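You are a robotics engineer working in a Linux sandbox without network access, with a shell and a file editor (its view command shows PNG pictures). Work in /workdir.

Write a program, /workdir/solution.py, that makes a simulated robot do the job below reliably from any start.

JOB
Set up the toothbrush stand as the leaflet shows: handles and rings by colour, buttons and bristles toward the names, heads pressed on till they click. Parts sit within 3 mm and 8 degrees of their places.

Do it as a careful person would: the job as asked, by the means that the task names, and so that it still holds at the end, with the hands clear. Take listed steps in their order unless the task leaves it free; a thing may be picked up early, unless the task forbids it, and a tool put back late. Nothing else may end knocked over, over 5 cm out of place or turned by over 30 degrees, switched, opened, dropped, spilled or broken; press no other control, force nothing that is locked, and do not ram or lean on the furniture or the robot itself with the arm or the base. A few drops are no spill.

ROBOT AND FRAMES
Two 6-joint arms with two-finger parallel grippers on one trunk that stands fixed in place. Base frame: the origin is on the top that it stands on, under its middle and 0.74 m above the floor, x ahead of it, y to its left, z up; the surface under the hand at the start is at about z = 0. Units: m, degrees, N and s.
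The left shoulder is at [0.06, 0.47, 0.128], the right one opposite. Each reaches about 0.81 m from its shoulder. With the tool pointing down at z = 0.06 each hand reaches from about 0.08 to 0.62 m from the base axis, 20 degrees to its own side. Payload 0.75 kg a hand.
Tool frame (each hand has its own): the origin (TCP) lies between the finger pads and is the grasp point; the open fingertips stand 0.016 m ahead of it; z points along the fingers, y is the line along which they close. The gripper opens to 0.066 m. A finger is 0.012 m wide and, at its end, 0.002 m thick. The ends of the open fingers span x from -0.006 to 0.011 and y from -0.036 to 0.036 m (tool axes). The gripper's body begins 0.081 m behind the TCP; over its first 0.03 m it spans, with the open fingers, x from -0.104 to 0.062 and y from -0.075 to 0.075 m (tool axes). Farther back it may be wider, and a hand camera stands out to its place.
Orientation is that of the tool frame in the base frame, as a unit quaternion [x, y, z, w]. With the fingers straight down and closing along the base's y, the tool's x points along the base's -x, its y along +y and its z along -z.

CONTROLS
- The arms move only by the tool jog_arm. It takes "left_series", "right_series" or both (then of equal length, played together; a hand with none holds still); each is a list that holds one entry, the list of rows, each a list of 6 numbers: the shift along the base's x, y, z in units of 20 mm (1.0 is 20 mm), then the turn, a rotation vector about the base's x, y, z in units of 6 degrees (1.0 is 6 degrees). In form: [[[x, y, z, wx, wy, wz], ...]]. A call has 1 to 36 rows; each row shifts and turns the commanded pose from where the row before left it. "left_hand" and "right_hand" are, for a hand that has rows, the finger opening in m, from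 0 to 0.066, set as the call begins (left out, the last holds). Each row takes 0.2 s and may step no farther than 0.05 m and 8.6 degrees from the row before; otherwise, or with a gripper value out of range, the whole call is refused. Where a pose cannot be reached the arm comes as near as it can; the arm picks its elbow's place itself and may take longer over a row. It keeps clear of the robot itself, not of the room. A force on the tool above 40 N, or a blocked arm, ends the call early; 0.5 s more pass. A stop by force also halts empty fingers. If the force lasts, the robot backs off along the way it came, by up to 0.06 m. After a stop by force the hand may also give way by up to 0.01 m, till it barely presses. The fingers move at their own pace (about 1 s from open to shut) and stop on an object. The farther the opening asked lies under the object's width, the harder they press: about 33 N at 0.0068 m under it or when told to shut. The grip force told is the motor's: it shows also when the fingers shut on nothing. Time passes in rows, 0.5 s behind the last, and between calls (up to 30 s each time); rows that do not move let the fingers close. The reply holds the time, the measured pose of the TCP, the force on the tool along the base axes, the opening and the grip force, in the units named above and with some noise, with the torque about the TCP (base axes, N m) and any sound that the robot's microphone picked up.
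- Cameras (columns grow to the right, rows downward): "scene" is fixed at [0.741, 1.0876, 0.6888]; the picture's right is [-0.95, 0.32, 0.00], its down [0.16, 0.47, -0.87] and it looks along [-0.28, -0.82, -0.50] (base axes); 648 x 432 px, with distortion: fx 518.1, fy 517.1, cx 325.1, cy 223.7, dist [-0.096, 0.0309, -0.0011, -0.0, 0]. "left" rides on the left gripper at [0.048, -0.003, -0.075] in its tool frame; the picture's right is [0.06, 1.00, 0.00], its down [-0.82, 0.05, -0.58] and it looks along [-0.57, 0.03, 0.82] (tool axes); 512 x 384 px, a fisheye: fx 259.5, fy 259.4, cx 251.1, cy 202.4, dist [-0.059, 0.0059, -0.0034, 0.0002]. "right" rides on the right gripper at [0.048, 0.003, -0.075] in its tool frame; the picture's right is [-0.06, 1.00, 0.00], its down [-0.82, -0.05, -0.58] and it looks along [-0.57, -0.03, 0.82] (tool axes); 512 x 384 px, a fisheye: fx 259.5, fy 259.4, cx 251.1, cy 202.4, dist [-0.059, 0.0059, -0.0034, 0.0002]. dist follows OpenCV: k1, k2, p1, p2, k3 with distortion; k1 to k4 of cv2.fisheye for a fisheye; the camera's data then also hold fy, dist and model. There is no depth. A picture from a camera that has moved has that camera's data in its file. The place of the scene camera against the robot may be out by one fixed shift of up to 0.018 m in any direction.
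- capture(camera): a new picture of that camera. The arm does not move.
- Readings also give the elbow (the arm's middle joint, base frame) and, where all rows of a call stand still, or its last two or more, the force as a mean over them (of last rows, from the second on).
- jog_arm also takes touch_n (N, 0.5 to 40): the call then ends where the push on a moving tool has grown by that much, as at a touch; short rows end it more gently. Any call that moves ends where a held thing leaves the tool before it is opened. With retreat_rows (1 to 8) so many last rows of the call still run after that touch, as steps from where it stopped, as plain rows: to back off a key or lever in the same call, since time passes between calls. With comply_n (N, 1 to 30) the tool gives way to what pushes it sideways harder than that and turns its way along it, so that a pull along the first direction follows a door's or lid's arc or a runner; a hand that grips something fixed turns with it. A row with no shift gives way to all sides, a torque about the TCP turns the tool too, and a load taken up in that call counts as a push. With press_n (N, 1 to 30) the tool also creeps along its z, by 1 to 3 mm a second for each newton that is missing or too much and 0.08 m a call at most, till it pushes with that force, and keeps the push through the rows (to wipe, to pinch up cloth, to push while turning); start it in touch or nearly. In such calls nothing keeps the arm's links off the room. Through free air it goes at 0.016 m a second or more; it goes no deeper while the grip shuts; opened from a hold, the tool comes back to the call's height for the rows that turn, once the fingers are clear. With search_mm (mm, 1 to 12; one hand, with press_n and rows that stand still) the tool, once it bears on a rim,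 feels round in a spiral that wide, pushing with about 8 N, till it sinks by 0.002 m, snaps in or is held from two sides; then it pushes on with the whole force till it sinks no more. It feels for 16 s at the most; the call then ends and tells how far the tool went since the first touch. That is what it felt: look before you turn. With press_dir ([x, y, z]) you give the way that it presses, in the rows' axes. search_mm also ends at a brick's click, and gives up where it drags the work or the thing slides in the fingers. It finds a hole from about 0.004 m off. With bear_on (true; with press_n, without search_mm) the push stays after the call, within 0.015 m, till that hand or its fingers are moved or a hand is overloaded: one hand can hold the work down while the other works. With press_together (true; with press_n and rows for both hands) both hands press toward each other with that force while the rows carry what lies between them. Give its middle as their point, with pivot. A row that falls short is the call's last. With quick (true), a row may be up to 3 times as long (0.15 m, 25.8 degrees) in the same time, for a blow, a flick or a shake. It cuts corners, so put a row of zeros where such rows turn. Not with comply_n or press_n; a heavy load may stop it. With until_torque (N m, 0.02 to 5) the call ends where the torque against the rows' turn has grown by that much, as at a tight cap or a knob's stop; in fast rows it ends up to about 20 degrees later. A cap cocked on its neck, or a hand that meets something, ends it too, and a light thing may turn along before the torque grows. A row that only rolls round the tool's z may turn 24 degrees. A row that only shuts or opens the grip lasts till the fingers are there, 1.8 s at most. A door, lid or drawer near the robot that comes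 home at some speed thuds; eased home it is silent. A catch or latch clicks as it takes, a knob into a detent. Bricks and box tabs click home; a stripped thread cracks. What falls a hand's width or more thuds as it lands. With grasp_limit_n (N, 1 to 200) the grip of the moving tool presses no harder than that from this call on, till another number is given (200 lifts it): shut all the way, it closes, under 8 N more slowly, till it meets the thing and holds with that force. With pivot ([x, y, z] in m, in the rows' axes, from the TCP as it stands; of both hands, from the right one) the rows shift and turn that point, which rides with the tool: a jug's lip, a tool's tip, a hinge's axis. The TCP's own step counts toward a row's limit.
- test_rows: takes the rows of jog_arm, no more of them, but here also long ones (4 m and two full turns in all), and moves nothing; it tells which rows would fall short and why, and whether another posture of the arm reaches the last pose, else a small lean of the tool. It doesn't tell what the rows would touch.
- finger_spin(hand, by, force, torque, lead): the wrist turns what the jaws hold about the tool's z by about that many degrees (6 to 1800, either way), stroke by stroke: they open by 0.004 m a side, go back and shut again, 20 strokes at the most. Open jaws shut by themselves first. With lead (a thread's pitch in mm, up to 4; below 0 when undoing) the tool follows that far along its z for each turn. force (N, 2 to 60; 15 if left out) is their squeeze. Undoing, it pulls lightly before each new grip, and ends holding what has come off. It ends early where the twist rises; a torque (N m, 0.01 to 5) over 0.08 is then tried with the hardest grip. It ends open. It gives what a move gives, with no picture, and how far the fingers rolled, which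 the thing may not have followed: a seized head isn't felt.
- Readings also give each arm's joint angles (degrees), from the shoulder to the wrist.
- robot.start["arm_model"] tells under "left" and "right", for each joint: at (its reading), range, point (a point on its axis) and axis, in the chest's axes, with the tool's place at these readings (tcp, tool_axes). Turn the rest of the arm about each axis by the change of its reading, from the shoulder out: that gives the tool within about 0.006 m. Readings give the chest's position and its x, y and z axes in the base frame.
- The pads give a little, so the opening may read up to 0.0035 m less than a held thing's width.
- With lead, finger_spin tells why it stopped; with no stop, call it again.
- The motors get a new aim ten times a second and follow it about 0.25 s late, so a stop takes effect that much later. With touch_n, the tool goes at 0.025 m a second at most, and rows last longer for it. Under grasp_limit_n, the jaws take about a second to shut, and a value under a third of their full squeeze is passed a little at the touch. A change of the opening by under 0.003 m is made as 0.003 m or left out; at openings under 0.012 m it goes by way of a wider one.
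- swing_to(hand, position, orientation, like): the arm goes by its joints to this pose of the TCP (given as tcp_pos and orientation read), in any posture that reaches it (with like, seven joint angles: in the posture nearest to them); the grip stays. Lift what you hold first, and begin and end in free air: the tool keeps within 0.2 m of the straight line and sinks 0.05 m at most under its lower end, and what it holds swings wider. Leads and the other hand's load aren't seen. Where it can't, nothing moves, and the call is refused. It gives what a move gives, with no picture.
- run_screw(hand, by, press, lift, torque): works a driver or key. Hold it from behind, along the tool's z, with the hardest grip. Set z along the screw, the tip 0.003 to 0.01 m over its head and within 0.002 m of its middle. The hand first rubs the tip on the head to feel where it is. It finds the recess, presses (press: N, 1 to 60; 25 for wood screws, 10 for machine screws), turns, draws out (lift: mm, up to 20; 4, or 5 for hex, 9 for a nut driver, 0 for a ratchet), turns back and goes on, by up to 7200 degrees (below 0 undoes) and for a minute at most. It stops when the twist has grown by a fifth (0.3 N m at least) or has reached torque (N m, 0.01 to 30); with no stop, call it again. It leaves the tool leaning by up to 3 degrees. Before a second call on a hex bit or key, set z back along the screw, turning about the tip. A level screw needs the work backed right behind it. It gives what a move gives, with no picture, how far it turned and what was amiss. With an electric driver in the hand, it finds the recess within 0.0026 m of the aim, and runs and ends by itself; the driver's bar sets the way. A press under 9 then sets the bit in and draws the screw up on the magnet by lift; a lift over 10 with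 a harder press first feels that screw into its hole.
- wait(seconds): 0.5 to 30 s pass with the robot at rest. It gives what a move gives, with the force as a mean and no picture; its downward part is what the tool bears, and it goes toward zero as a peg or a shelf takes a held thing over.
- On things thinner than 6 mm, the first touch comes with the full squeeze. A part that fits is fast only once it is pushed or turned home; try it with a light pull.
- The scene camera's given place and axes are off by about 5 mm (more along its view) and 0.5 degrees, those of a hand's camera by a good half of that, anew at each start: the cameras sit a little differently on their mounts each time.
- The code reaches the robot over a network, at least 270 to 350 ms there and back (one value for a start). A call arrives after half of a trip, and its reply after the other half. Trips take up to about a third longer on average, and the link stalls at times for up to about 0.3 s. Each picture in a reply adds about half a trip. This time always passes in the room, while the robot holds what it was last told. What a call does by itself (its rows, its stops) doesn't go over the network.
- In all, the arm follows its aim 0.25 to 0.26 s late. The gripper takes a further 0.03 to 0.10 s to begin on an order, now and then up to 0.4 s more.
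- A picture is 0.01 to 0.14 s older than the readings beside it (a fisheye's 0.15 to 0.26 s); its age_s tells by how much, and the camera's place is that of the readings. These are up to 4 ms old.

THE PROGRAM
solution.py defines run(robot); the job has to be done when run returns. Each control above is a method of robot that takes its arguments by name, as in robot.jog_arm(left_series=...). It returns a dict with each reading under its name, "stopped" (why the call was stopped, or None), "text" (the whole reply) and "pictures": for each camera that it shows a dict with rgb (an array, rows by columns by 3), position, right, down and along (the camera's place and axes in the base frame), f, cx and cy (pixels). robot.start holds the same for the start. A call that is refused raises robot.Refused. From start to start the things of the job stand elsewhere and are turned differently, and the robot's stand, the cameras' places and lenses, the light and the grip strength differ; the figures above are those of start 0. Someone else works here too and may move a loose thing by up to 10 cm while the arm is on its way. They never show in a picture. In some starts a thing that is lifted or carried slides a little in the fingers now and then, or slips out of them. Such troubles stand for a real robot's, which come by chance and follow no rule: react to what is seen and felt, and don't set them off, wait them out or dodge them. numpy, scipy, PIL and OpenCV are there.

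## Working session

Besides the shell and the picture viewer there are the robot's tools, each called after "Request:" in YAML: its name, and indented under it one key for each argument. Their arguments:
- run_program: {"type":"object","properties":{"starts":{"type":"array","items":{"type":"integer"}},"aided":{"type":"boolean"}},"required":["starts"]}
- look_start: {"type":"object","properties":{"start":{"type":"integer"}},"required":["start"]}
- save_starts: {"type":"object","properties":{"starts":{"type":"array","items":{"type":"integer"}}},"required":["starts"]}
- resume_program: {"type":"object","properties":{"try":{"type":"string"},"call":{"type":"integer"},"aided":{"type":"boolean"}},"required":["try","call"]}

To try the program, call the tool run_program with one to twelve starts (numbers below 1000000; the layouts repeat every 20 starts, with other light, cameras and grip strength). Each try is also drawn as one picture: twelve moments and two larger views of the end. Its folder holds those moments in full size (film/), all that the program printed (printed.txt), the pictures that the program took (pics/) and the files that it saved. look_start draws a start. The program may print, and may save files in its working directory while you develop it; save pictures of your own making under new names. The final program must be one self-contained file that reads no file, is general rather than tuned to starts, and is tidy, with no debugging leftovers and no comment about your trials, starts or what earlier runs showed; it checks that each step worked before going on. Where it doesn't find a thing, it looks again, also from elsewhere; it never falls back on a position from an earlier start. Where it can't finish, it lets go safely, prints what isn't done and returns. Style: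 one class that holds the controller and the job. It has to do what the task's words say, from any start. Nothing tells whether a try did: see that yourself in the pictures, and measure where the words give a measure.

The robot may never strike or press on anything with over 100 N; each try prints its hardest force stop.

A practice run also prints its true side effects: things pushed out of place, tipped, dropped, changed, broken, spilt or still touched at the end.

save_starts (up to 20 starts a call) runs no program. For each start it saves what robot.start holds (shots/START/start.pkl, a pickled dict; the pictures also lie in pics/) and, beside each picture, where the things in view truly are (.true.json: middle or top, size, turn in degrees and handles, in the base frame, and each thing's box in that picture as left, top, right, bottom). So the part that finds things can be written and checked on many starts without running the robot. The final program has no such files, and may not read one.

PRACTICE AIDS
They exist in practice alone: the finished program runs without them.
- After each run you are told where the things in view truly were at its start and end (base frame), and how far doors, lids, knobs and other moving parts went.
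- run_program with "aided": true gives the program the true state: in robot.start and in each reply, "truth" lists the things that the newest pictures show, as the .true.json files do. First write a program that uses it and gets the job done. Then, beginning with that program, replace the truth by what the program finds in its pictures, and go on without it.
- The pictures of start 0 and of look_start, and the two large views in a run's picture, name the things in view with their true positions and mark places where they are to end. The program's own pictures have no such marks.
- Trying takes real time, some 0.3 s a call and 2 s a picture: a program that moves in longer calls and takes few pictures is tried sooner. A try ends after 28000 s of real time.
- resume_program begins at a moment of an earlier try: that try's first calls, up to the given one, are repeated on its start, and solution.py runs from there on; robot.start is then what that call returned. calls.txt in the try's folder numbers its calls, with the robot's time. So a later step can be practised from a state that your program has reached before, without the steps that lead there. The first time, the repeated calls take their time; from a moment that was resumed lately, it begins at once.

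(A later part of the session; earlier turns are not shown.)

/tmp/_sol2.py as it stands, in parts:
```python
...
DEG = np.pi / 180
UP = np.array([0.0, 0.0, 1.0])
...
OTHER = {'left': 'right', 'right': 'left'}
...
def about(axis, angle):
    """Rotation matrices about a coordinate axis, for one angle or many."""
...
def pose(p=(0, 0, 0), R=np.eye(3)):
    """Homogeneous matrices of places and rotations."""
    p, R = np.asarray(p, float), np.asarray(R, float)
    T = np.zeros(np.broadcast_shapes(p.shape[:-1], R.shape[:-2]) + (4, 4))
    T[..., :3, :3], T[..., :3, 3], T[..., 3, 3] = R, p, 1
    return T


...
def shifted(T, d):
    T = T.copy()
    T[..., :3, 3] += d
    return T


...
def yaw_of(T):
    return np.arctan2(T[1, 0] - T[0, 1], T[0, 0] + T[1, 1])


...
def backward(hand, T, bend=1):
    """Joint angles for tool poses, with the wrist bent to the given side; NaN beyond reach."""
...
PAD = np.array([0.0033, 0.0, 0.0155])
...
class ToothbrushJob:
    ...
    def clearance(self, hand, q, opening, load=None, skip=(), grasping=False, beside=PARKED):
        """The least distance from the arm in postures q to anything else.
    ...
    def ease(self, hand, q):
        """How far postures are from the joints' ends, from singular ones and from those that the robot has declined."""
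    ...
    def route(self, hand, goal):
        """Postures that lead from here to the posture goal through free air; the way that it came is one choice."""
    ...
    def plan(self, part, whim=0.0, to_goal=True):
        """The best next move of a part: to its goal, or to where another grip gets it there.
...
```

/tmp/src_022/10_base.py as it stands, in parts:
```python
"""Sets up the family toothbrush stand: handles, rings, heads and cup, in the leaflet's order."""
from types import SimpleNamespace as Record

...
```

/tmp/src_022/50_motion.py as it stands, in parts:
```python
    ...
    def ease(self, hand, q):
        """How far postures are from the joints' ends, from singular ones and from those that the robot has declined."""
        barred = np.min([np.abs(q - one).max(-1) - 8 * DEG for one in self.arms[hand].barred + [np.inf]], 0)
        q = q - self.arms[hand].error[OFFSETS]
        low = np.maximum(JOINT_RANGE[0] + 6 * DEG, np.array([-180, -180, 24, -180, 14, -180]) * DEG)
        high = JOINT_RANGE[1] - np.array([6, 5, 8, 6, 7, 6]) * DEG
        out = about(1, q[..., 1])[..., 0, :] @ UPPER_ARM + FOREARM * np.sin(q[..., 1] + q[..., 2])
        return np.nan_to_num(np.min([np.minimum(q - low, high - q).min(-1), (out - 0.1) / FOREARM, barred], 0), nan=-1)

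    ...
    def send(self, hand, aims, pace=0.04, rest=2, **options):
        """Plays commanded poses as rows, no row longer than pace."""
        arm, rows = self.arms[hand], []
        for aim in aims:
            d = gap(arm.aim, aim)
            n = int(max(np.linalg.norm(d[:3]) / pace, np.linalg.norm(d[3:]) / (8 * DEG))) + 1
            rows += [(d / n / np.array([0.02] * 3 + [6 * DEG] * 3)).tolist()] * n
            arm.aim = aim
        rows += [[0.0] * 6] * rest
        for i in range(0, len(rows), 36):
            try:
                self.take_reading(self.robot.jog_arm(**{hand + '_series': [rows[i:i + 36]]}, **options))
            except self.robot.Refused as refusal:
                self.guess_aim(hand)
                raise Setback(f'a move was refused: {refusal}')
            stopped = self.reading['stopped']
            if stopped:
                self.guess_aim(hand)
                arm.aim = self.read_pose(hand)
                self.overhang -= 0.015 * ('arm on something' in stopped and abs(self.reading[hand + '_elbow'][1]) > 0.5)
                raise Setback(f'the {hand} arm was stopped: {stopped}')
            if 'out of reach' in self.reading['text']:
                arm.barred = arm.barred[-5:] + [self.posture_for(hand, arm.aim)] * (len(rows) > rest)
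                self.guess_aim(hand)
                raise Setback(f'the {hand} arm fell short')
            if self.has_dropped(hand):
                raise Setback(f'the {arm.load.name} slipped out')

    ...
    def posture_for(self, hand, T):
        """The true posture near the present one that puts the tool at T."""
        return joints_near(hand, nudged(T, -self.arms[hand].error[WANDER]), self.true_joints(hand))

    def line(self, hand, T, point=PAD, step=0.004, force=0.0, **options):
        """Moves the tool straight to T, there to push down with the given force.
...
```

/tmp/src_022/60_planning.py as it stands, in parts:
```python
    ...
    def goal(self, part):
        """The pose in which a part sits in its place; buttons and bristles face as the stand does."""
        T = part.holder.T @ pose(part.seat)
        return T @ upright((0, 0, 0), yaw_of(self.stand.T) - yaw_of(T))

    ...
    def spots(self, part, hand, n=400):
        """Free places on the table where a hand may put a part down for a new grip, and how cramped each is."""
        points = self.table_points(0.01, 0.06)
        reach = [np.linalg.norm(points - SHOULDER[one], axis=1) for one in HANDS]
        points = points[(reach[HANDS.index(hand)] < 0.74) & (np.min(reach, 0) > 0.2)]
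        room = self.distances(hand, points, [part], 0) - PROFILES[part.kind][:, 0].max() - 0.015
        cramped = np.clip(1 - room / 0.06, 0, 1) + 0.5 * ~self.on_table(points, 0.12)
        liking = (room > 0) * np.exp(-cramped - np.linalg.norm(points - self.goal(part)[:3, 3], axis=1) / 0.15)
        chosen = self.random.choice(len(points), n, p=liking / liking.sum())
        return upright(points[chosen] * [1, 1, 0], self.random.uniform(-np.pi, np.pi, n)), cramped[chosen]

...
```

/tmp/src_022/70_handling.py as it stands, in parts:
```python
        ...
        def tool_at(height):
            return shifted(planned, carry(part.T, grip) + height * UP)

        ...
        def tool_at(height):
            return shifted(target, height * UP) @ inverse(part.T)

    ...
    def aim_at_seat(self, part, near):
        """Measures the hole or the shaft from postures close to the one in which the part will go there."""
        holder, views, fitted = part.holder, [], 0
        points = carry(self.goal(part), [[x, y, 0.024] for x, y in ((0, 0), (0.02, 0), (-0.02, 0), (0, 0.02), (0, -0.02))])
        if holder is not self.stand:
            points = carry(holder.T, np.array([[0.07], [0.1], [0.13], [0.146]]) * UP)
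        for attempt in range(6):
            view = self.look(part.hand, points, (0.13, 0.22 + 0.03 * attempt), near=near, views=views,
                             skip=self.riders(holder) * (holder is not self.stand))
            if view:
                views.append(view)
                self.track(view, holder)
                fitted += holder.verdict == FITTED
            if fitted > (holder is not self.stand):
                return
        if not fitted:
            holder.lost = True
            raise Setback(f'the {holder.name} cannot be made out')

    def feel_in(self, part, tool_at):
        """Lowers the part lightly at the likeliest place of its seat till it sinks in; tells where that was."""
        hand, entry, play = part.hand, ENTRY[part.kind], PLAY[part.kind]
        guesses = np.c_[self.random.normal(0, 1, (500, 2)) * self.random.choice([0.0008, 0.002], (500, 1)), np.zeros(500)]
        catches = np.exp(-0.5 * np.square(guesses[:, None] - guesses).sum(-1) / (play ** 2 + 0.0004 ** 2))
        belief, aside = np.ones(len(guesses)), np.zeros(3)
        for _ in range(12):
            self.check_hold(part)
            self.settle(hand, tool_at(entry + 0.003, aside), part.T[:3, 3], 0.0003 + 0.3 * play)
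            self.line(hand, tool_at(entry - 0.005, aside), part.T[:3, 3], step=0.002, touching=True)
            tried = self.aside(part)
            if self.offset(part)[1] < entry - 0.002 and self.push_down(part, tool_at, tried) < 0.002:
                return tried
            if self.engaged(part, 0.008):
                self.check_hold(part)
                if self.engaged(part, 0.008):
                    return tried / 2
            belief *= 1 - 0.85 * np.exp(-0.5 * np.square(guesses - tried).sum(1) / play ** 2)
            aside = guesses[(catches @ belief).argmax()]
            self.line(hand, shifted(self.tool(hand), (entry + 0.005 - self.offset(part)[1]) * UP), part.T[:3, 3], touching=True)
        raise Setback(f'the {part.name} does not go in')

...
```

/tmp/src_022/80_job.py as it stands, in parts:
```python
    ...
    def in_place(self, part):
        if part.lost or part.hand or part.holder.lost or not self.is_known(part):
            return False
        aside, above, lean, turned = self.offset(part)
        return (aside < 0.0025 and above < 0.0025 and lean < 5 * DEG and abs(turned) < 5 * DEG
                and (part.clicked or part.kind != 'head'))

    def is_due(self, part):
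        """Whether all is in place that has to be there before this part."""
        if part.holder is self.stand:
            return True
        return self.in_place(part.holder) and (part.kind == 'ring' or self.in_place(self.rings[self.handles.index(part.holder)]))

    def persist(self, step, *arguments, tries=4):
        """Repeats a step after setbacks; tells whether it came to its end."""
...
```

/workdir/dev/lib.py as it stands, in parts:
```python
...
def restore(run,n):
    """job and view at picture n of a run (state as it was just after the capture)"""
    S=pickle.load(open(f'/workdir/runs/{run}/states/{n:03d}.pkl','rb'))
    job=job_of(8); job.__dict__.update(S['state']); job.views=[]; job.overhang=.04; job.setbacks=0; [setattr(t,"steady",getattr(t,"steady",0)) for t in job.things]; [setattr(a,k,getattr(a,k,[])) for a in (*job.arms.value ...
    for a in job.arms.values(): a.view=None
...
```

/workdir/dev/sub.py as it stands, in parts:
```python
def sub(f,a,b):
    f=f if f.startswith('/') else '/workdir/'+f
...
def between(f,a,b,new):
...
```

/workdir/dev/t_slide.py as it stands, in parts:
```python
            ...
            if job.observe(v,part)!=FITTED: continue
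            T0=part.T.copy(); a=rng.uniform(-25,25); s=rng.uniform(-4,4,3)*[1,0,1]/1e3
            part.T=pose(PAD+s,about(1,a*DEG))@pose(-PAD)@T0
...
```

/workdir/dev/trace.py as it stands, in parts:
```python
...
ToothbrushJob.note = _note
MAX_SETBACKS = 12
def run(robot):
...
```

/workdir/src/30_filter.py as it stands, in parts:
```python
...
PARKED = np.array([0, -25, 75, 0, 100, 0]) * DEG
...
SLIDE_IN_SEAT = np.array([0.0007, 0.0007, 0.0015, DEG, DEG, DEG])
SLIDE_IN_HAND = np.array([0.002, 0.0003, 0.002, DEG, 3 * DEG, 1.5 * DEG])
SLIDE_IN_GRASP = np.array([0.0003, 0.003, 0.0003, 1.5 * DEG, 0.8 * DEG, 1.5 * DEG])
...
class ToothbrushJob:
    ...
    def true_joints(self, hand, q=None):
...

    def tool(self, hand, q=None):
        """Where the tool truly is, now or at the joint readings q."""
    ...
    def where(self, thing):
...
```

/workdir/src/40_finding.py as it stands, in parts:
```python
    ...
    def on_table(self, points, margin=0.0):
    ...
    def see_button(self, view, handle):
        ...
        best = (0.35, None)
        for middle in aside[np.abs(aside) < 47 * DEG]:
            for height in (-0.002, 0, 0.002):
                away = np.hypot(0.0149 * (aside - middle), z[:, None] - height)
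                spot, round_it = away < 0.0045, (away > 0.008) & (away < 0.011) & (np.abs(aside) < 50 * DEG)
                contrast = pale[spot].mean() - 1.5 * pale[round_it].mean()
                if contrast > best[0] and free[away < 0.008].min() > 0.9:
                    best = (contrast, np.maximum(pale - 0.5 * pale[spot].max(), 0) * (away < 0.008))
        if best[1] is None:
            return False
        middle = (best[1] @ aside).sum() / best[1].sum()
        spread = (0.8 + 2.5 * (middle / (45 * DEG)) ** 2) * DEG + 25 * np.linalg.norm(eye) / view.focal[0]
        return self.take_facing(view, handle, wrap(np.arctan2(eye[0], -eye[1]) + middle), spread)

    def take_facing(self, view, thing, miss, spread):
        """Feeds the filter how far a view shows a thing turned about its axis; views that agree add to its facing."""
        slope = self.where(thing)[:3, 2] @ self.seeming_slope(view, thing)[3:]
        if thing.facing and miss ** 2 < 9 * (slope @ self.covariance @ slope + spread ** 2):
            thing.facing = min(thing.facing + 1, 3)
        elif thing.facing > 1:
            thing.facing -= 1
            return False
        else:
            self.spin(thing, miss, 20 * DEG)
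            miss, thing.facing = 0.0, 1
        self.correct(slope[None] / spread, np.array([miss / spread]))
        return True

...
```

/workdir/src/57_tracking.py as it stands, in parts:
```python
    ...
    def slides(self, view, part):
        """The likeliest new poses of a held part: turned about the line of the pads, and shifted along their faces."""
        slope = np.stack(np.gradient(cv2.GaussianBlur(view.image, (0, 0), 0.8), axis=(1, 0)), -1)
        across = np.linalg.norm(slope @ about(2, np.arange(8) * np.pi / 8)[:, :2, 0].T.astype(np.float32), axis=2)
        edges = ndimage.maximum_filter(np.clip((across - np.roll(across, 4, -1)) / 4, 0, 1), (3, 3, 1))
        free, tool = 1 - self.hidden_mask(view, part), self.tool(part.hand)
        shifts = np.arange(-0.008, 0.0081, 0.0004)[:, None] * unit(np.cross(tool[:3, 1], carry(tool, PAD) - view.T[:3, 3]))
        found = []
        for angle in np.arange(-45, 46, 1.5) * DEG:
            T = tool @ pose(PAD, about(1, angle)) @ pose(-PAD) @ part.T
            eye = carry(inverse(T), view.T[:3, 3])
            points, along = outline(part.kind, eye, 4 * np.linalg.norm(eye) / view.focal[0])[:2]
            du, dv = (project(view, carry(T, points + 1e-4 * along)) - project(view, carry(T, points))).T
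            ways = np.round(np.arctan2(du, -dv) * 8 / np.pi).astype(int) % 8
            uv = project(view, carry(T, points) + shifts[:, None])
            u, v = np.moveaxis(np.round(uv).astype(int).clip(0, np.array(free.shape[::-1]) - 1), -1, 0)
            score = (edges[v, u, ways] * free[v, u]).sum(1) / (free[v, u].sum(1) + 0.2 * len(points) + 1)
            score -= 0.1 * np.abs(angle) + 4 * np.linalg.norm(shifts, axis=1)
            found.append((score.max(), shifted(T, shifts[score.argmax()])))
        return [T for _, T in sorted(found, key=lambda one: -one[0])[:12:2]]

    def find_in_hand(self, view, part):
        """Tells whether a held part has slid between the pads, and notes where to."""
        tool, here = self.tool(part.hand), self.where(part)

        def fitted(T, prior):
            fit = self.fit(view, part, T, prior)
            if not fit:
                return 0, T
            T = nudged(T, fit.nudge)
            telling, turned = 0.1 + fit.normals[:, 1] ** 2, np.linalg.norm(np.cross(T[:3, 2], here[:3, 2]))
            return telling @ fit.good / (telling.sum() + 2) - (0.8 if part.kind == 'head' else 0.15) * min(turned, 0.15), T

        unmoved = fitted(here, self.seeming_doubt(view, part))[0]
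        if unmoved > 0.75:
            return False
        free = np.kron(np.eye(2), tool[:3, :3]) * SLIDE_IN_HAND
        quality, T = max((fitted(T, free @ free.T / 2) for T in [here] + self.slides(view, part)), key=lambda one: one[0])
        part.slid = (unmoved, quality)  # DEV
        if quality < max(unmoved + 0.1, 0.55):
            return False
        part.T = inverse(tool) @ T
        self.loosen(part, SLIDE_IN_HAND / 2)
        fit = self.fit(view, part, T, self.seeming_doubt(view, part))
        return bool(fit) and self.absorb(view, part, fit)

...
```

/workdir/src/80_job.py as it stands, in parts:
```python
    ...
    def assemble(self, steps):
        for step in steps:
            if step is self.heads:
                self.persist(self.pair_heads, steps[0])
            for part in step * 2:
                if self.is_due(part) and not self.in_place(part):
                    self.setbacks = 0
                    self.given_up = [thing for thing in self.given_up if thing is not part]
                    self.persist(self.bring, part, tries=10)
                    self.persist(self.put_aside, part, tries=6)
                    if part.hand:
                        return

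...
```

```bash
cd /workdir && cat > /tmp/e1.py <<'EOF'
exec(open('/workdir/dev/sub.py').read())
between('src/57_tracking.py', "        shifts = np.arange(-0.008", "        found = []", '''        axis = self.where(part)[:3, 2]
        down, aside = np.stack(np.meshgrid(np.arange(-0.008, 0.0081, 0.0005), np.arange(-0.004, 0.0041, 0.002))).reshape(2, -1)
        shifts, pivot = np.outer(down, axis) + np.outer(aside, np.cross(axis, tool[:3, 1])), PAD - [0, 0, 0.005]
''')
sub('src/57_tracking.py', "pose(PAD, about(1, angle)) @ pose(-PAD) @ part.T", "pose(pivot, about(1, angle)) @ pose(-pivot) @ part.T")
sub('src/57_tracking.py', "4 * np.linalg.norm(shifts, axis=1)", "4 * np.abs(down) + 20 * np.abs(aside)")
sub('src/57_tracking.py', "if unmoved > 0.75:", "if unmoved > (0.55 if part.kind == 'head' else 0.7):")
sub('src/57_tracking.py', "max(unmoved + 0.1, 0.55)", "max(unmoved + 0.18, 0.55)")
sub('src/57_tracking.py', "free @ free.T / 2", "free @ free.T")
sub('src/57_tracking.py', "SLIDE_IN_HAND / 2", "SLIDE_IN_HAND")
sub('src/27_grips.py' if False else 'src/30_filter.py', "SLIDE_IN_HAND = np.array([0.002, 0.0003, 0.002, DEG, 3 * DEG, 1.5 * DEG])", "SLIDE_IN_HAND = np.array([0.0007, 0.0003, 0.0007, DEG, 1.5 * DEG, DEG])")
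EOF
python3 /tmp/e1.py; sed -i 's/s=rng.uniform(-4,4,3)\*\[1,0,1\]\/1e3/s=T0[:3,2]*rng.uniform(-.004,.004)+rng.uniform(-1.5,1.5,3)*[1,0,1]\/1e3; a*=rng.random()<.6/' dev/t_slide.py; export OMP_NUM_THREADS=1; (python3 dev/t_slide.py real 020_start60 020_start68 > /tmp/a1.txt 2>&1 &) ; python3 dev/t_slide.py real 022_start69 022_start88 > /tmp/a2.txt 2>&1; sleep 15; cat /tmp/a1.txt /tmp/a2.txt | cut -c1-170 | awk '/JUMP/ || /Error/ || /line/ {print} !/JUMP/{n++} END{print n, "without jump"}';  (python3 dev/t_slide.py synth 020_start60  > /tmp/a1.txt 2>&1 &) ; python3 dev/t_slide.py synth 022_start69 022_start88 > /tmp/a2.txt 2>&1; sleep 5; cat /tmp/a1.txt /tmp/a2.txt | awk '{f=$(NF-3); t=$NF; if (f>2.5 || t>5 || $6!="fitted") print; else n++} END{print n, "good"}'
```

```text
60 68 bhand F (0.81,0.50,0.81,135,16) e[9,-3,0]y5 | q 0.64 0.86 JUMP [0.9 0.3 0. ] rot [-0.2 -0.5  0.1] 0.6s
60 110 pring G (0.76,1.00,0.69,57,-1) e[8,-4,2]t11/9 | q 0.25 0.67 JUMP [ 1.5 -0.   2.4] rot [ 0.3  0.2 -0.5] 0.4s
60 111 pring G (0.67,1.00,0.70,57,-1) e[7,-4,2]t0/4 | q 0.24 0.68 JUMP [2.1 0.1 1.1] rot [ 0.5  0.7 -0.9] 0.4s
60 112 pring G (0.65,1.00,0.39,40,-1) e[7,-4,3]t0/4 | q 0.21 0.68 JUMP [ 2.7 -0.   2.5] rot [-0.2 11.3 -5.1] 0.4s
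60 113 pring G (0.59,1.00,0.72,59,-1) e[7,-4,1]t8/4 | q 0.24 0.70 JUMP [ 1.6 -0.4  2.3] rot [ 0.5 -0.4 -0.8] 0.4s
60 114 pring F (0.77,1.00,0.72,60,0) e[6,-4,-2]t9/5 | q 0.52 0.72 JUMP [ 1.6 -0.   2.3] rot [ 0.3  0.8 -0.4] 0.4s
60 174 head0 F (0.66,0.73,0.70,86,8) e[8,-3,2]y-1t6/5 | q 0.27 0.84 JUMP [1.3 0.2 1.2] rot [ 0.3  0.5 -0.1] 0.6s
60 175 head0 F (0.74,0.69,0.70,86,5) e[8,-3,2]y-0 | q 0.32 0.79 JUMP [0.1 0.  2.8] rot [ 0.1  3.8 -0.2] 0.6s
60 176 head0 F (0.74,0.63,0.73,89,9) e[8,-4,2]y0 | q 0.43 0.85 JUMP [ 1.  -0.1  2.1] rot [0.1 0.3 0.1] 0.6s
60 177 head0 F (0.75,0.60,0.70,86,3) e[8,-3,2]y-0 | q 0.28 0.85 JUMP [ 1.1 -0.1  1.9] rot [0.  1.  0.2] 0.6s
60 218 head2 F (0.77,0.85,0.78,79,0) e[7,-3,1]y-2t33/33 | q 0.35 0.75 JUMP [-0.8 -0.2  2.1] rot [ 0.1 -1.4  0.8] 0.6s
60 219 head2 F (0.87,1.00,0.76,78,6) e[5,-3,0]y-1 | q 0.37 0.82 JUMP [-0.1  0.2  0.4] rot [ 0.1 -2.4  0.1] 0.6s
60 220 head2 F (0.78,1.00,0.76,78,6) e[5,-3,1]y-1t1/2 | q 0.35 0.75 JUMP [-0.7  0.1  1.7] rot [ 0.  -1.5  0.1] 0.6s
68 164 head1 T (0.53,0.93,0.67,64,-1) e[-2,-18,3]y153t1/14 | q 0.43 0.68 JUMP [-4.   0.6  7.3] rot [ 1.   4.9 -1. ] 0.6s
69 41 yhand T (0.80,0.98,0.69,114,-1) e[2,-1,2]y4t4/4 | q 0.57 0.78 JUMP [0.1 0.5 2.4] rot [ 0.7 -0.4 -0.2] 0.6s
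69 43 yhand T (0.75,0.99,0.68,113,-1) e[2,-1,1]y3 | q 0.48 0.80 JUMP [-0.1  0.4  2.6] rot [ 0.7 -0.2 -0.2] 0.6s
69 44 yhand T (0.81,1.00,0.54,81,-1) e[2,-1,2]y3t1/2 | q 0.44 0.78 JUMP [-0.3  0.4  2.9] rot [ 0.7 -0.2 -0.2] 0.6s
69 45 yhand T (0.55,0.96,0.56,70,-1) e[2,-2,2]y3t2/2 | q 0.43 0.71 JUMP [-1.   0.5  2.7] rot [ 0.6 -1.5 -0. ] 0.6s
69 122 bring F (0.40,1.00,0.62,49,18) e[2,-1,-1]t2/2 | q 0.66 0.87 JUMP [-2.3  0.1  1.5] rot [ 0.4 -1.5 -0.4] 0.4s
69 124 bring F (0.57,0.99,0.67,54,8) e[4,-16,-6]t8/5 | q 0.56 0.93 JUMP [-3.5  1.4  3.1] rot [  0.9 -16.7  -1. ] 0.4s
88 172 head2 F (0.85,0.81) e[-1,-1,0]y-0 | q 0.54 0.79 JUMP [ 1.1  0.6 -1.5] rot [-0.4 -0.  -0.2] 0.6s
88 193 cup T (0.78,0.99,0.65,105,-1) e[0,2,1]t0/4 | q 0.44 0.83 JUMP [ 1.6 -0.2 -1.6] rot [ 1.1  4.8 -0.3] 0.6s
88 194 cup G (0.77,1.00,0.31,52,-1) e[1,2,0]t0/8 | q 0.29 0.90 JUMP [ 2.1 -0.  -1.7] rot [ 0.5  8.  -0.1] 0.6s
88 195 cup G (0.77,1.00,0.36,68,-1) e[3,4,-1]t0/19 | q 0.15 0.79 JUMP [ 4.5  0.3 -3.7] rot [-0.4 18.6  0.2] 0.6s
88 196 cup G (0.79,1.00,0.61,100,-1) e[3,4,0]t1/20 | q 0.19 0.77 JUMP [ 4.4  0.2 -3.6] rot [-0.4 18.5  0.2] 0.5s
88 197 cup G (0.82,1.00,0.66,107,-1) e[3,-1,-2]t1/19 | q 0.06 0.84 JUMP [ 4.4  0.3 -3.5] rot [-0.6 18.6  0.2] 0.6s
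88 198 cup G (0.78,1.00,0.49,85,-1) e[3,-2,-3]t1/19 | q 0.06 0.74 JUMP [ 4.9  0.1 -4.1] rot [-0.5 18.9  0.2] 0.5s
18 without jump
60 66 bhand a 0 there  foot err 2.4 tilt err 0.0
60 165 tring a 0 there q 0.59 0.65 foot err 1.1 tilt err 0.0
60 174 head0 a 10 fitted  foot err 10.0 tilt err 9.8
60 189 head1 a -20 fitted q 0.25 0.72 foot err 2.6 tilt err 2.9
60 240 head3 a -6 fitted q 0.28 0.73 foot err 4.6 tilt err 1.7
69 126 bring a -11 fitted q 0.37 0.69 foot err 2.3 tilt err 18.3
88 78 tring a -20 gone q 0.40 0.53 foot err 2.8 tilt err 19.1
88 135 head0 a -6 fitted q 0.40 0.74 foot err 3.3 tilt err 0.8
88 156 head1 a -7 fitted q 0.51 0.74 foot err 3.8 tilt err 1.1
88 159 head1 a -0 fitted  foot err 3.1 tilt err 0.0
88 171 head2 a -0 fitted q 0.50 0.79 foot err 3.3 tilt err 0.8
61 good
```

```bash
cd /workdir && sed -n '440,450p' runs/022_start69/trace.txt | cut -c1-150; cat > /tmp/v4.py <<'EOF'
exec(open('/workdir/dev/lib.py').read())
n=int(sys.argv[1])
job,v=restore('022_start69',n); part=job.rings[0]; part.fits=2
print(job.table, job.leaflet.T[:3,3], yaw_of(job.leaflet.T)/DEG, job.ceiling, part.T[:3,3])
p=job.plan(part); h=p.hand; print(h,p.final,p.worth)
job.arms[OTHER[h]].q=PARKED; job.arms[h].opening=.03
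for H in (.09,.045):
    q=backward(h,shifted(part.T@p.G,H*UP)); print((q/DEG).round(),job.ease(h,q)/DEG,job.clearance(h,q,.03),(job.true_joints(h)/DEG).round())
    try: t=time.time(); print(len(job.route(h,q)),time.time()-t)
    except Setback as e: print(e,time.time()-t)
    for lift in (0.05,.1,.15,.2,.28):
        qq=backward(h,shifted(part.T@p.G,(H+lift)*UP)); print('  ',lift,(qq/DEG).round(),round(job.ease(h,qq)/DEG),job.clearance(h,qq,.03).round(3))
EOF
OMP_NUM_THREADS=1 python3 /tmp/v4.py 182
```

```text
578 [1402s] let_go tring*  
   #182 l boar:T tring:F
582 [1407s] study tring
   #183 l boar:F tring:F(1.00,1.00,0.82,80,3)e[2,0,0]
   #184 l leaf:T boar:F tring:F(1.00,1.00,0.77,74,10)e[2,-1,0]
   find tring True 2 score 0.96 [-0.022  0.136  0.   ] e[1,-1,0]
   in_place tring False [ 594.6 -128.9    0.6    0. ] 0 e[2,0,0]
   plan tring right final pitch 50 w 0.018 worth 1.11
586 [1413s] pick tring 
SETBACK 589 no free way for the right arm
589 [1427s] recover
[[-0.09 -0.77]
 [ 0.62  0.59]] [ 0.1674 -0.128   0.    ] 93.77876659501806 0 [-0.0213  0.1366  0.    ]
right True 1.0305733044429124
[113.  54.  40. -50.  84.  90.] 10.467713723948277 [0.0164] [ -0. -25.  75.   0. 100.  -0.]
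no free way for the right arm 5.72435450553894
   0.05 [113.  55.  29. -50.  90.  82.] 5 [0.01]
   0.1 [113.  nan  nan  nan  nan  nan] -57 [-1.]
   0.15 [113.  nan  nan  nan  nan  nan] -57 [-1.]
   0.2 [113.  nan  nan  nan  nan  nan] -57 [-1.]
   0.28 [113.  nan  nan  nan  nan  nan] -57 [-1.]
[113.  56.  44. -51.  80.  95.] 8.426155608775446 [0.0224] [ -0. -25.  75.   0. 100.  -0.]
no free way for the right arm 5.4587461948394775
   0.05 [113.  54.  39. -50.  84.  89.] 11 [0.016]
   0.1 [113.  55.  27. -50.  91.  81.] 3 [0.01]
   0.15 [113.  nan  nan  nan  nan  nan] -57 [-1.]
   0.2 [113.  nan  nan  nan  nan  nan] -57 [-1.]
   0.28 [113.  nan  nan  nan  nan  nan] -57 [-1.]
```

```bash
cd /workdir && cat > /tmp/e1.py <<'EOF'
exec(open('/workdir/dev/sub.py').read())
sub('src/50_motion.py', "barred = np.min([np.abs(q - one).max(-1) - 8 * DEG for one in self.arms[hand].barred + [np.inf]], 0)",
 "barred = np.min([np.abs(q[..., :len(one)] - one).max(-1) - 8 * DEG for one in self.arms[hand].barred + [[np.inf]]], 0)")
sub('src/50_motion.py', "from those that the robot has declined.", "from those that could not be reached.")
sub('src/50_motion.py', '''        if best[1] is None:
''', '''        if best[1] is None:
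            self.arms[hand].barred += [goal[:3]] * (goal is not PARKED)
''')
sub('src/50_motion.py', "arm.barred = arm.barred[-5:] + [self.posture_for(hand, arm.aim)] * (len(rows) > rest)", "arm.barred += [self.posture_for(hand, arm.aim)] * (len(rows) > rest)")
sub('src/60_planning.py', "+ 0.5 * ~self.on_table(points, 0.12)", "+ 0.5 * ~self.on_table(points, 0.12) + 1.5 * (points[:, 0] < 0.15)")
sub('src/40_finding.py', '''        elif thing.facing > 1:
            thing.facing -= 1
            return False
''', '''        elif thing.facing > 1 or (thing.facing and spread > 4.5 * DEG):
            thing.facing -= spread < 4.5 * DEG
            return False
''')
sub('src/70_handling.py', "if fitted > (holder is not self.stand):", "if fitted > (part.kind != 'handle'):")
sub('src/70_handling.py', '''            self.line(hand, tool_at(entry - 0.005, aside), part.T[:3, 3], step=0.002, touching=True)
            tried = self.aside(part)
''', '''            aimed = self.aside(part)
            self.line(hand, tool_at(entry - 0.005, aside), part.T[:3, 3], step=0.002, touching=True)
            tried = self.aside(part)
''')
sub('src/70_handling.py', "belief *= 1 - 0.85 * np.exp(-0.5 * np.square(guesses - tried).sum(1) / play ** 2)",
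 "belief *= 1 - 0.75 * np.exp(-0.5 * np.square(guesses - np.linspace(aimed, tried, 6)[:, None]).sum(2).min(0) / play ** 2)")
between('src/80_job.py', "            for part in step * 2:", "                    self.persist(self.put_aside", '''            for attempt, part in product(range(3), step):
                if self.is_due(part) and not self.in_place(part):
                    self.setbacks = 2 * attempt
                    self.given_up = [thing for thing in self.given_up if thing is not part]
                    for arm in self.arms.values():
                        arm.barred = []
                    self.persist(self.bring, part, tries=6)
''')
sub('src/10_base.py', "from types import", "from itertools import product\nfrom types import")
EOF
python3 /tmp/e1.py; sed -i 's/MAX_SETBACKS = 12/MAX_SETBACKS = 16/' dev/trace.py; dev/build.sh dev/aid.py dev/trace.py; OMP_NUM_THREADS=1 python3 dev/t_plan.py 9 13 | cut -c1-200 | tail -30
```

```text
2508 solution.py
9 17s h:R15(1.14) h:R15(1.42) h:R15(1.50) h:R15(1.50) r:L30(1.37) r:L40(1.32) r:L50(0.52) r:L>20(0.41)R10(1.47) h:L30c(0.70) h:L>30(0.76)R20(1.45) h:L>40(0.83)R20(1.45) h:L>30(0.76)R20(1.45) c:L15(1.5
13 18s h:R15(1.18) h:R15(1.50) h:R15(1.50) h:R15(1.50) r:L40(1.32) r:L50(0.95) r:L>20(0.91)R10(1.47) r:L>20(0.90)R10(1.47) h:L45c(0.60) h:L>0(0.83)R20(1.45) h:L>10(1.00)R10(1.50) h:L>0(0.94)R10(1.50) 
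```

Request:
run_program:
  starts: [82,83,85,92]
  aided: true

```text
start 82: the program ran to its end; ended at 1997 s after 722 calls; force stops 0; side effects: none; picture: runs/023_start82/film.png
truly, at the start (base frame, m): toothbrush stand middle [0.122, -0.047, 0.015], turned 83.0 degrees; teal brush handle middle [0.026, -0.284, 0.08], turned 79.0 degrees; teal marker ring middle [0.12, 0.241, 0.008], turned 13.0 degrees; blue brush handle middle [0.146, -0.278, 0.08], turned 102.0 degrees; blue marker ring middle [-0.074, 0.089, 0.004], turned -154.0 degrees; pink brush handle middle [-0.034, -0.287, 0.08], turned 87.0 degrees; pink marker ring middle [0.269, 0.089, 0.004], turned 45.0 degrees; yellow brush handle middle [0.086, -0.281, 0.08], turned 109.0 degrees; yellow marker ring middle [0.063, 0.257, 0.016], turned -53.0 degrees; green rinse cup middle [0.273, 0.291, 0.038], turned -41.0 degrees; fresh brush head middle [0.174, 0.344, 0.052], turned 98.0 degrees; fresh brush head middle [0.115, 0.335, 0.052], turned 98.0 degrees; fresh brush head middle [0.055, 0.327, 0.052], turned 98.0 degrees; fresh brush head middle [-0.004, 0.319, 0.052], turned 98.0 degrees; peg board middle [0.087, 0.303, 0.014], turned 98.0 degrees; handle block middle [0.056, -0.282, 0.012], turned 93.0 degrees
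truly, at the end (base frame, m): toothbrush stand middle [0.122, -0.047, 0.015], turned 83.0 degrees; teal brush handle middle [0.107, -0.171, 0.084], turned 82.0 degrees; teal marker ring middle [0.107, -0.17, 0.132], turned -19.0 degrees; blue brush handle middle [0.114, -0.117, 0.084], turned 83.0 degrees; blue marker ring middle [0.114, -0.117, 0.132], turned -115.0 degrees; pink brush handle middle [0.12, -0.062, 0.084], turned 84.0 degrees; pink marker ring middle [0.12, -0.062, 0.132], turned 139.0 degrees; yellow brush handle middle [0.127, -0.008, 0.084], turned 84.0 degrees; yellow marker ring middle [0.127, -0.009, 0.132], turned 172.0 degrees; green rinse cup middle [0.135, 0.064, 0.048], turned -81.0 degrees; fresh brush head middle [0.129, -0.008, 0.178], turned 83.0 degrees; fresh brush head middle [0.109, -0.171, 0.178], turned 84.0 degrees; fresh brush head middle [0.116, -0.117, 0.178], turned 83.0 degrees; fresh brush head middle [0.122, -0.062, 0.178], turned 84.0 degrees
722 208 1768s ['no free way for the left arm', 'no free way for the left arm', 'no room to work on the teal ring', 'the grip on the head is amiss']

start 83: the program ran to its end; ended at 1808 s after 643 calls; force stops 0; side effects: none; picture: runs/023_start83/film.png
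truly, at the start (base frame, m): toothbrush stand middle [0.151, -0.069, 0.015], turned -87.0 degrees; teal brush handle middle [0.17, 0.194, 0.08], turned -131.0 degrees; teal marker ring middle [0.145, -0.269, 0.016], turned -82.0 degrees; blue brush handle middle [0.063, 0.249, 0.08], turned -108.0 degrees; blue marker ring middle [0.258, -0.283, 0.016], turned 33.0 degrees; pink brush handle middle [0.223, 0.167, 0.08], turned -123.0 degrees; pink marker ring middle [0.017, -0.156, 0.004], turned -116.0 degrees; yellow brush handle middle [0.116, 0.222, 0.08], turned -101.0 degrees; yellow marker ring middle [0.194, -0.269, 0.016], turned 45.0 degrees; green rinse cup middle [0.353, -0.409, 0.038], turned -1.0 degrees; fresh brush head middle [0.058, -0.333, 0.052], turned -90.0 degrees; fresh brush head middle [0.118, -0.333, 0.052], turned -90.0 degrees; fresh brush head middle [0.178, -0.333, 0.052], turned -90.0 degrees; fresh brush head middle [0.238, -0.333, 0.052], turned -90.0 degrees; leaflet middle [0.461, -0.046, 0.133], turned -86.0 degrees; handle block middle [0.143, 0.208, 0.012], turned -117.0 degrees
truly, at the end (base frame, m): toothbrush stand middle [0.151, -0.068, 0.015], turned -87.0 degrees; teal brush handle middle [0.145, 0.057, 0.084], turned -89.0 degrees; teal marker ring middle [0.146, 0.057, 0.132], turned 177.0 degrees; blue brush handle middle [0.148, 0.001, 0.084], turned -86.0 degrees; blue marker ring middle [0.148, 0.002, 0.132], turned -157.0 degrees; pink brush handle middle [0.15, -0.053, 0.084], turned -87.0 degrees; pink marker ring middle [0.149, -0.053, 0.132], turned -127.0 degrees; yellow brush handle middle [0.153, -0.108, 0.084], turned -89.0 degrees; yellow marker ring middle [0.154, -0.108, 0.132], turned 22.0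 degrees; green rinse cup middle [0.157, -0.18, 0.048], turned -120.0 degrees; fresh brush head middle [0.143, 0.057, 0.178], turned -89.0 degrees; fresh brush head middle [0.146, 0.001, 0.178], turned -88.0 degrees; fresh brush head middle [0.151, -0.108, 0.178], turned -86.0 degrees; fresh brush head middle [0.147, -0.053, 0.178], turned -86.0 degrees
643 179 1698s ['something is not where it was']

start 85: the program ran to its end; ended at 3276 s after 1168 calls; force stops 0; side effects: none; picture: runs/023_start85/film.png
truly, at the start (base frame, m): toothbrush stand middle [0.462, 0.004, 0.015], turned 149.0 degrees; teal brush handle middle [0.379, -0.323, 0.08], turned 77.0 degrees; teal marker ring middle [0.486, 0.211, 0.016], turned 65.0 degrees; blue brush handle middle [0.499, -0.321, 0.08], turned 100.0 degrees; blue marker ring middle [0.307, 0.158, 0.009], turned -131.0 degrees; pink brush handle middle [0.319, -0.324, 0.08], turned 85.0 degrees; pink marker ring middle [0.614, 0.239, 0.004], turned 119.0 degrees; yellow brush handle middle [0.439, -0.322, 0.08], turned 107.0 degrees; yellow marker ring middle [0.386, 0.171, 0.016], turned 134.0 degrees; green rinse cup middle [0.413, 0.329, 0.038], turned -70.0 degrees; fresh brush head middle [0.53, 0.245, 0.052], turned 90.0 degrees; fresh brush head middle [0.47, 0.245, 0.052], turned 90.0 degrees; fresh brush head middle [0.41, 0.244, 0.052], turned 90.0 degrees; fresh brush head middle [0.35, 0.244, 0.052], turned 90.0 degrees; leaflet middle [0.169, -0.036, 0.133], turned 91.0 degrees; handle block middle [0.409, -0.323, 0.012], turned 91.0 degrees
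truly, at the end (base frame, m): toothbrush stand middle [0.462, 0.004, 0.015], turned 149.0 degrees; teal brush handle middle [0.57, -0.062, 0.084], turned 140.0 degrees; teal marker ring middle [0.57, -0.062, 0.132], turned -32.0 degrees; blue brush handle middle [0.484, -0.142, 0.013], turned -121.0 degrees; blue marker ring middle [0.524, -0.169, 0.011], turned 57.0 degrees; pink brush handle middle [0.475, -0.004, 0.084], turned 144.0 degrees; pink marker ring middle [0.475, -0.004, 0.132], turned 171.0 degrees; yellow brush handle middle [0.428, 0.023, 0.084], turned 157.0 degrees; yellow marker ring middle [0.428, 0.023, 0.132], turned 76.0 degrees; green rinse cup middle [0.413, 0.329, 0.038], turned -70.0 degrees; fresh brush head middle [0.473, 0.054, 0.026], turned -86.0 degrees; fresh brush head middle [0.564, -0.192, 0.012], turned -120.0 degrees; fresh brush head middle [0.571, -0.06, 0.178], turned 143.0 degrees; fresh brush head middle [0.429, 0.025, 0.178], turned 152.0 degrees; peg board middle [0.437, 0.221, 0.014], turned 89.0 degrees; leaflet middle [0.169, -0.036, 0.133], turned 91.0 degrees
aborted
1168 353 2838s ['the teal ring does not go in', 'no way to handle the blue ring', 'something is not where it was', 'something is not where it was', 'something is not where it was', 'the grip on the head is amiss']

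start 92: the program ran to its end; ended at 2010 s after 698 calls; force stops 1, the hardest at 43 N; side effects: sonic head2 is still touched; picture: runs/023_start92/film.png
truly, at the start (base frame, m): toothbrush stand middle [0.17, 0.06, 0.015], turned -90.0 degrees; teal brush handle middle [0.274, 0.322, 0.08], turned -101.0 degrees; teal marker ring middle [0.133, -0.133, 0.004], turned 99.0 degrees; blue brush handle middle [0.154, 0.317, 0.08], turned -78.0 degrees; blue marker ring middle [0.206, -0.184, 0.016], turned 82.0 degrees; pink brush handle middle [0.334, 0.325, 0.08], turned -93.0 degrees; pink marker ring middle [0.002, -0.239, 0.004], turned -175.0 degrees; yellow brush handle middle [0.214, 0.32, 0.08], turned -71.0 degrees; yellow marker ring middle [0.167, -0.194, 0.016], turned 111.0 degrees; green rinse cup middle [0.266, -0.046, 0.038], turned 39.0 degrees; fresh brush head middle [0.066, -0.283, 0.052], turned -83.0 degrees; fresh brush head middle [0.126, -0.275, 0.052], turned -83.0 degrees; fresh brush head middle [0.185, -0.267, 0.052], turned -83.0 degrees; fresh brush head middle [0.245, -0.26, 0.052], turned -83.0 degrees; leaflet middle [0.435, -0.023, 0.133], turned -87.0 degrees; handle block middle [0.244, 0.321, 0.012], turned -87.0 degrees
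truly, at the end (base frame, m): toothbrush stand middle [0.17, 0.06, 0.015], turned -90.0 degrees; teal brush handle middle [0.17, 0.185, 0.084], turned -88.0 degrees; teal marker ring middle [0.169, 0.185, 0.132], turned -89.0 degrees; blue brush handle middle [0.17, 0.13, 0.084], turned -90.0 degrees; blue marker ring middle [0.17, 0.13, 0.132], turned 64.0 degrees; pink brush handle middle [0.17, 0.076, 0.084], turned -87.0 degrees; pink marker ring middle [0.17, 0.076, 0.132], turned -62.0 degrees; yellow brush handle middle [0.171, 0.021, 0.084], turned -89.0 degrees; yellow marker ring middle [0.171, 0.02, 0.132], turned -168.0 degrees; green rinse cup middle [0.266, -0.046, 0.038], turned 39.0 degrees; fresh brush head middle [0.168, 0.021, 0.178], turned -91.0 degrees; fresh brush head middle [0.168, 0.076, 0.178], turned -91.0 degrees; fresh brush head middle [0.245, -0.165, 0.051], turned 175.0 degrees; fresh brush head middle [0.238, 0.194, 0.006], turned -76.0 degrees; peg board middle [0.156, -0.241, 0.014], turned -83.0 degrees; leaflet middle [0.435, -0.023, 0.133], turned -87.0 degrees
aborted
698 197 1736s ['the teal handle has moved in the fingers', "something is in the left hand's way", 'the left arm was stopped: stopped in row', "something is in the left hand's way", "something is in the left hand's way", 'the left arm was stopped: stopped in row']
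```

```bash
cd /workdir && grep -n "SETBACK\|plan \|in_place\|TEXT\|put_aside .*\*" runs/023_start85/trace.txt | sed -n 1,140p | cut -c1-130
```

```text
58:   in_place thand False [324.1  -4.    0.3 -70.1] 1 e[-3,-1,0]y2
59:   plan thand right relay [ 0.45 -0.17] pitch 0 w 0.028 worth 1.12
66:   plan thand* right relay [ 0.38 -0.19] pitch -2 w None worth 0.70
74:   in_place thand False [226.1 -10.    0.1 -21.9] 2 e[-1,-2,0]y1
75:   plan thand right final pitch 30 w 0.028 worth 1.42
82:   plan thand* right final pitch 29 w None worth 1.10
108:   in_place thand True [ 0.1 -0.6  0.2  0.4] 3 e[0,-3,0]y2
113:   in_place bhand False [290.2  -3.8   0.1 -49.1] 2 e[-2,-3,0]y-1
114:   plan bhand right final pitch 30 w 0.028 worth 0.76
121:   plan bhand* right final pitch 28 w None worth 0.86
138:   in_place bhand True [ 0.5 -0.5  0.3  0.7] 3 e[0,-3,0]y-1
142:   in_place phand False [355.5  -4.    0.1 -64.2] 3 e[-1,-1,0]y-1
143:   plan phand right final pitch 30 w 0.028 worth 1.42
150:   plan phand* right final pitch 30 w None worth 1.10
167:   in_place phand True [ 0.5 -0.1  0.3 -0.1] 3 e[0,-2,0]y0
172:   in_place yhand False [347.   -3.7   0.1 -43.2] 2 e[-1,-2,0]y-2
173:   plan yhand right final pitch 30 w 0.028 worth 1.42
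180:   plan yhand* right final pitch 29 w None worth 1.08
196:   in_place yhand True [ 0.5 -0.6  0.2  0.2] 3 e[0,-2,0]y-1
203:   in_place tring False [ 284.5 -115.8    0.1    0. ] 0 e[2,-2,0]
204:   plan tring left final pitch 60 w 0.018 worth 0.34
211:   plan tring* left final pitch 59 w None worth 0.74
253:SETBACK 359 the teal ring does not go in
256:   plan tring* left final pitch 59 w None worth 0.79
283:   in_place tring True [0. 0. 0. 0.] 0 e[0,-2,0]
296:   in_place bring False [ 278.1 -117.9   95.2   -0. ] 0 e[8,-2,0]t95/53
297:SETBACK 431 no way to handle the blue ring
308:   in_place bring False [ 285.7 -120.9   53.4    0. ] 0 e[1,-1,0]t54/53
309:   plan bring left final pitch -60 w 0.018 worth 0.61
316:   plan bring* left final pitch -60 w None worth 0.97
333:   in_place bring True [0. 0. 0. 0.] 0 e[-1,-1,0]
340:   in_place pring False [ 281.8 -127.8    0.8    0. ] 0 e[2,-1,0]
341:   plan pring left final pitch 40 w 0.018 worth 1.32
348:   plan pring* left final pitch 41 w None worth 1.10
362:   in_place pring True [0. 0. 0. 0.] 0 e[0,-3,0]
369:   in_place yring False [ 153.1 -115.6    0.2    0. ] 0 e[1,-1,0]
370:   plan yring left final pitch 20 w 0.018 worth 1.42
377:   plan yring* left final pitch 19 w None worth 1.10
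391:   in_place yring True [0. 0. 0. 0.] 0 e[0,-1,0]
397:   in_place head0 False [ 349.  -124.2    0.5  -60.3] 2 e[2,-2,0]y-1
398:   plan head0 left relay [ 0.38 -0.07] pitch 20 w 0.011 worth 0.85
405:   plan head0* left relay [ 0.35 -0.08] pitch 21 w None worth 0.67
413:   in_place head0 False [ 219.2 -138.4    0.5   87.1] 3 e[0,-2,0]y-0
414:   plan head0 right final pitch 50 w 0.011 worth 1.29
421:   plan head0* right final pitch 51 w None worth 1.10
446:   TEXT 617 ['heard: snap']
454:   in_place head0 True [ 0.1 -0.9  1.1  0.1] 3 e[0,-3,0]y-0
459:   in_place head1 False [ 285.2 -128.     0.3  -58.7] 2 e[3,-1,0]y1
460:   plan head1 left relay [ 0.43 -0.12] pitch 40 w 0.011 worth 1.04
467:   plan head1* left relay [ 0.41 -0.11] pitch 34 w None worth 0.70
475:SETBACK 659 something is not where it was
483:   in_place head1 False [ 119.  -131.8   90.3   64.2] 0 e[1,-3,3]y94t90/91
484:   plan head1 right relay [ 0.46 -0.16] pitch 60 w 0.0086 worth -0.36
491:   plan head1* right relay [ 0.4  -0.21] pitch 61 w None worth 0.10
504:   in_place head1 False [ 214.6 -138.4    0.2    1.6] 2 e[-1,-2,0]y1
505:   plan head1 right final pitch 50 w 0.011 worth 1.39
512:   plan head1* right final pitch 49 w None worth 1.12
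530:   TEXT 739 ['heard: snap']
537:   in_place head1 True [ 0.2 -1.5  0.8  0.9] 3 e[0,-2,-1]y-0
541:   in_place head2 False [ 264.4 -127.     0.2  -58. ] 2 e[2,4,0]y1
542:   plan head2 left final pitch 30 w 0.0086 worth 0.67
549:   plan head2* left final pitch 30 w None worth 1.10
577:SETBACK 805 something is not where it was
586:SETBACK 814 something is not where it was
594:   in_place head2 False [ 4.1 10.7 15.8  2.6] 2 e[-43,73,10]y-174t17/0
595:   plan head2 left final pitch 90 w 0.0086 worth 0.05
601:SETBACK 835 the grip on the head is amiss
609:SETBACK 846 something is not where it was
618:SETBACK 854 something is not where it was
631:SETBACK 875 something is not where it was
636:   in_place head3 False [ 245.9 -128.6    1.1  -59.4] 3 e[2,7,-1]y-1
637:   plan head3 left final pitch 30 w 0.0086 worth 0.70
644:   plan head3* left final pitch 30 w None worth 1.10
651:SETBACK 895 the head has moved in the fingers
654:   plan head3* left relay [0.53 0.47] pitch 30 w None worth 0.10
662:   in_place head3 False [ 460.3 -137.4    0.  -142.4] 2 e[2,-2,0]y-4
663:   plan head3 left final pitch 70 w 0.011 worth 1.26
670:   plan head3* left final pitch 71 w None worth 1.15
689:   TEXT 949 ['heard: snap']
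697:   in_place head3 True [0.2 0.6 0.9 1.4] 3 e[-1,-3,1]y-2
701:   in_place head1 False [ 2.5 -0.8  2.4  1.4] 3 e[-11,-14,-1]y-0t6/0
702:   plan head1 right final pitch 50 w 0.011 worth 1.49
709:   plan head1* right final pitch 52 w None worth 1.34
720:   in_place head1 False [ 6.1 -3.8  2.2 -0.3] 3 e[1,-2,-3]y-1
721:   plan head1 right final pitch 40 w 0.011 worth 1.56
729:   plan head1* right final pitch 40 w None worth 1.17
736:   TEXT 1006 ['stopped in row 14 (right hand): the held thing left the tool; the commanded pose is now the measured one']
737:SETBACK 1006 the right arm was stopped: stopped in row 14 (right hand): the held thing left the tool; the commanded pose is no
746:   TEXT 1016 ['right hand out of reach, approached as far as the arm can: row 22 (row 22: the arm is stretched; short by 0.01 
747:SETBACK 1016 the right arm fell short
764:SETBACK 1039 the right arm did not arrive
772:   in_place head1 False [ 129.6 -126.3   80.7   89.1] 0 e[-3,0,3]y179t80/91
773:   plan head1 right relay [ 0.39 -0.12] pitch 45 w 0.0086 worth -0.28
780:   plan head1* right relay [ 0.36 -0.19] pitch 45 w None worth 0.10
785:   TEXT 1072 ['heard: thud']
805:   in_place head1 False [ 195.5 -129.2    2.9 -170.2] 1 e[5,28,26]y169t0/91
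806:   plan head1 right relay [ 0.37 -0.55] pitch 10 w 0.011 worth 1.04
812:SETBACK 1116 the grip on the head is amiss
827:   in_place head1 False [ 190.  -115.9   87.6 -146.2] 0 e[0,-2,-3]y-165t90/91
828:   plan head1 right perch pitch 60 w 0.0086 worth 0.04
835:   plan head1* right perch pitch 60 w None worth 0.50
838:   TEXT 1148 ['heard: thud', 'stopped in row 12 (right hand): the held thing left the tool; the commanded pose is now the meas
839:SETBACK 1148 the right arm was stopped: stopped in row 12 (right hand): the held thing left the tool; the commanded pose is no
847:SETBACK 1157 something is not where it was
858:   in_place head2 False [  93.8 -129.6   84.1   10.4] 0 e[12,-5,-11]y-115t84/59
859:SETBACK 1168 no way to handle the head
```

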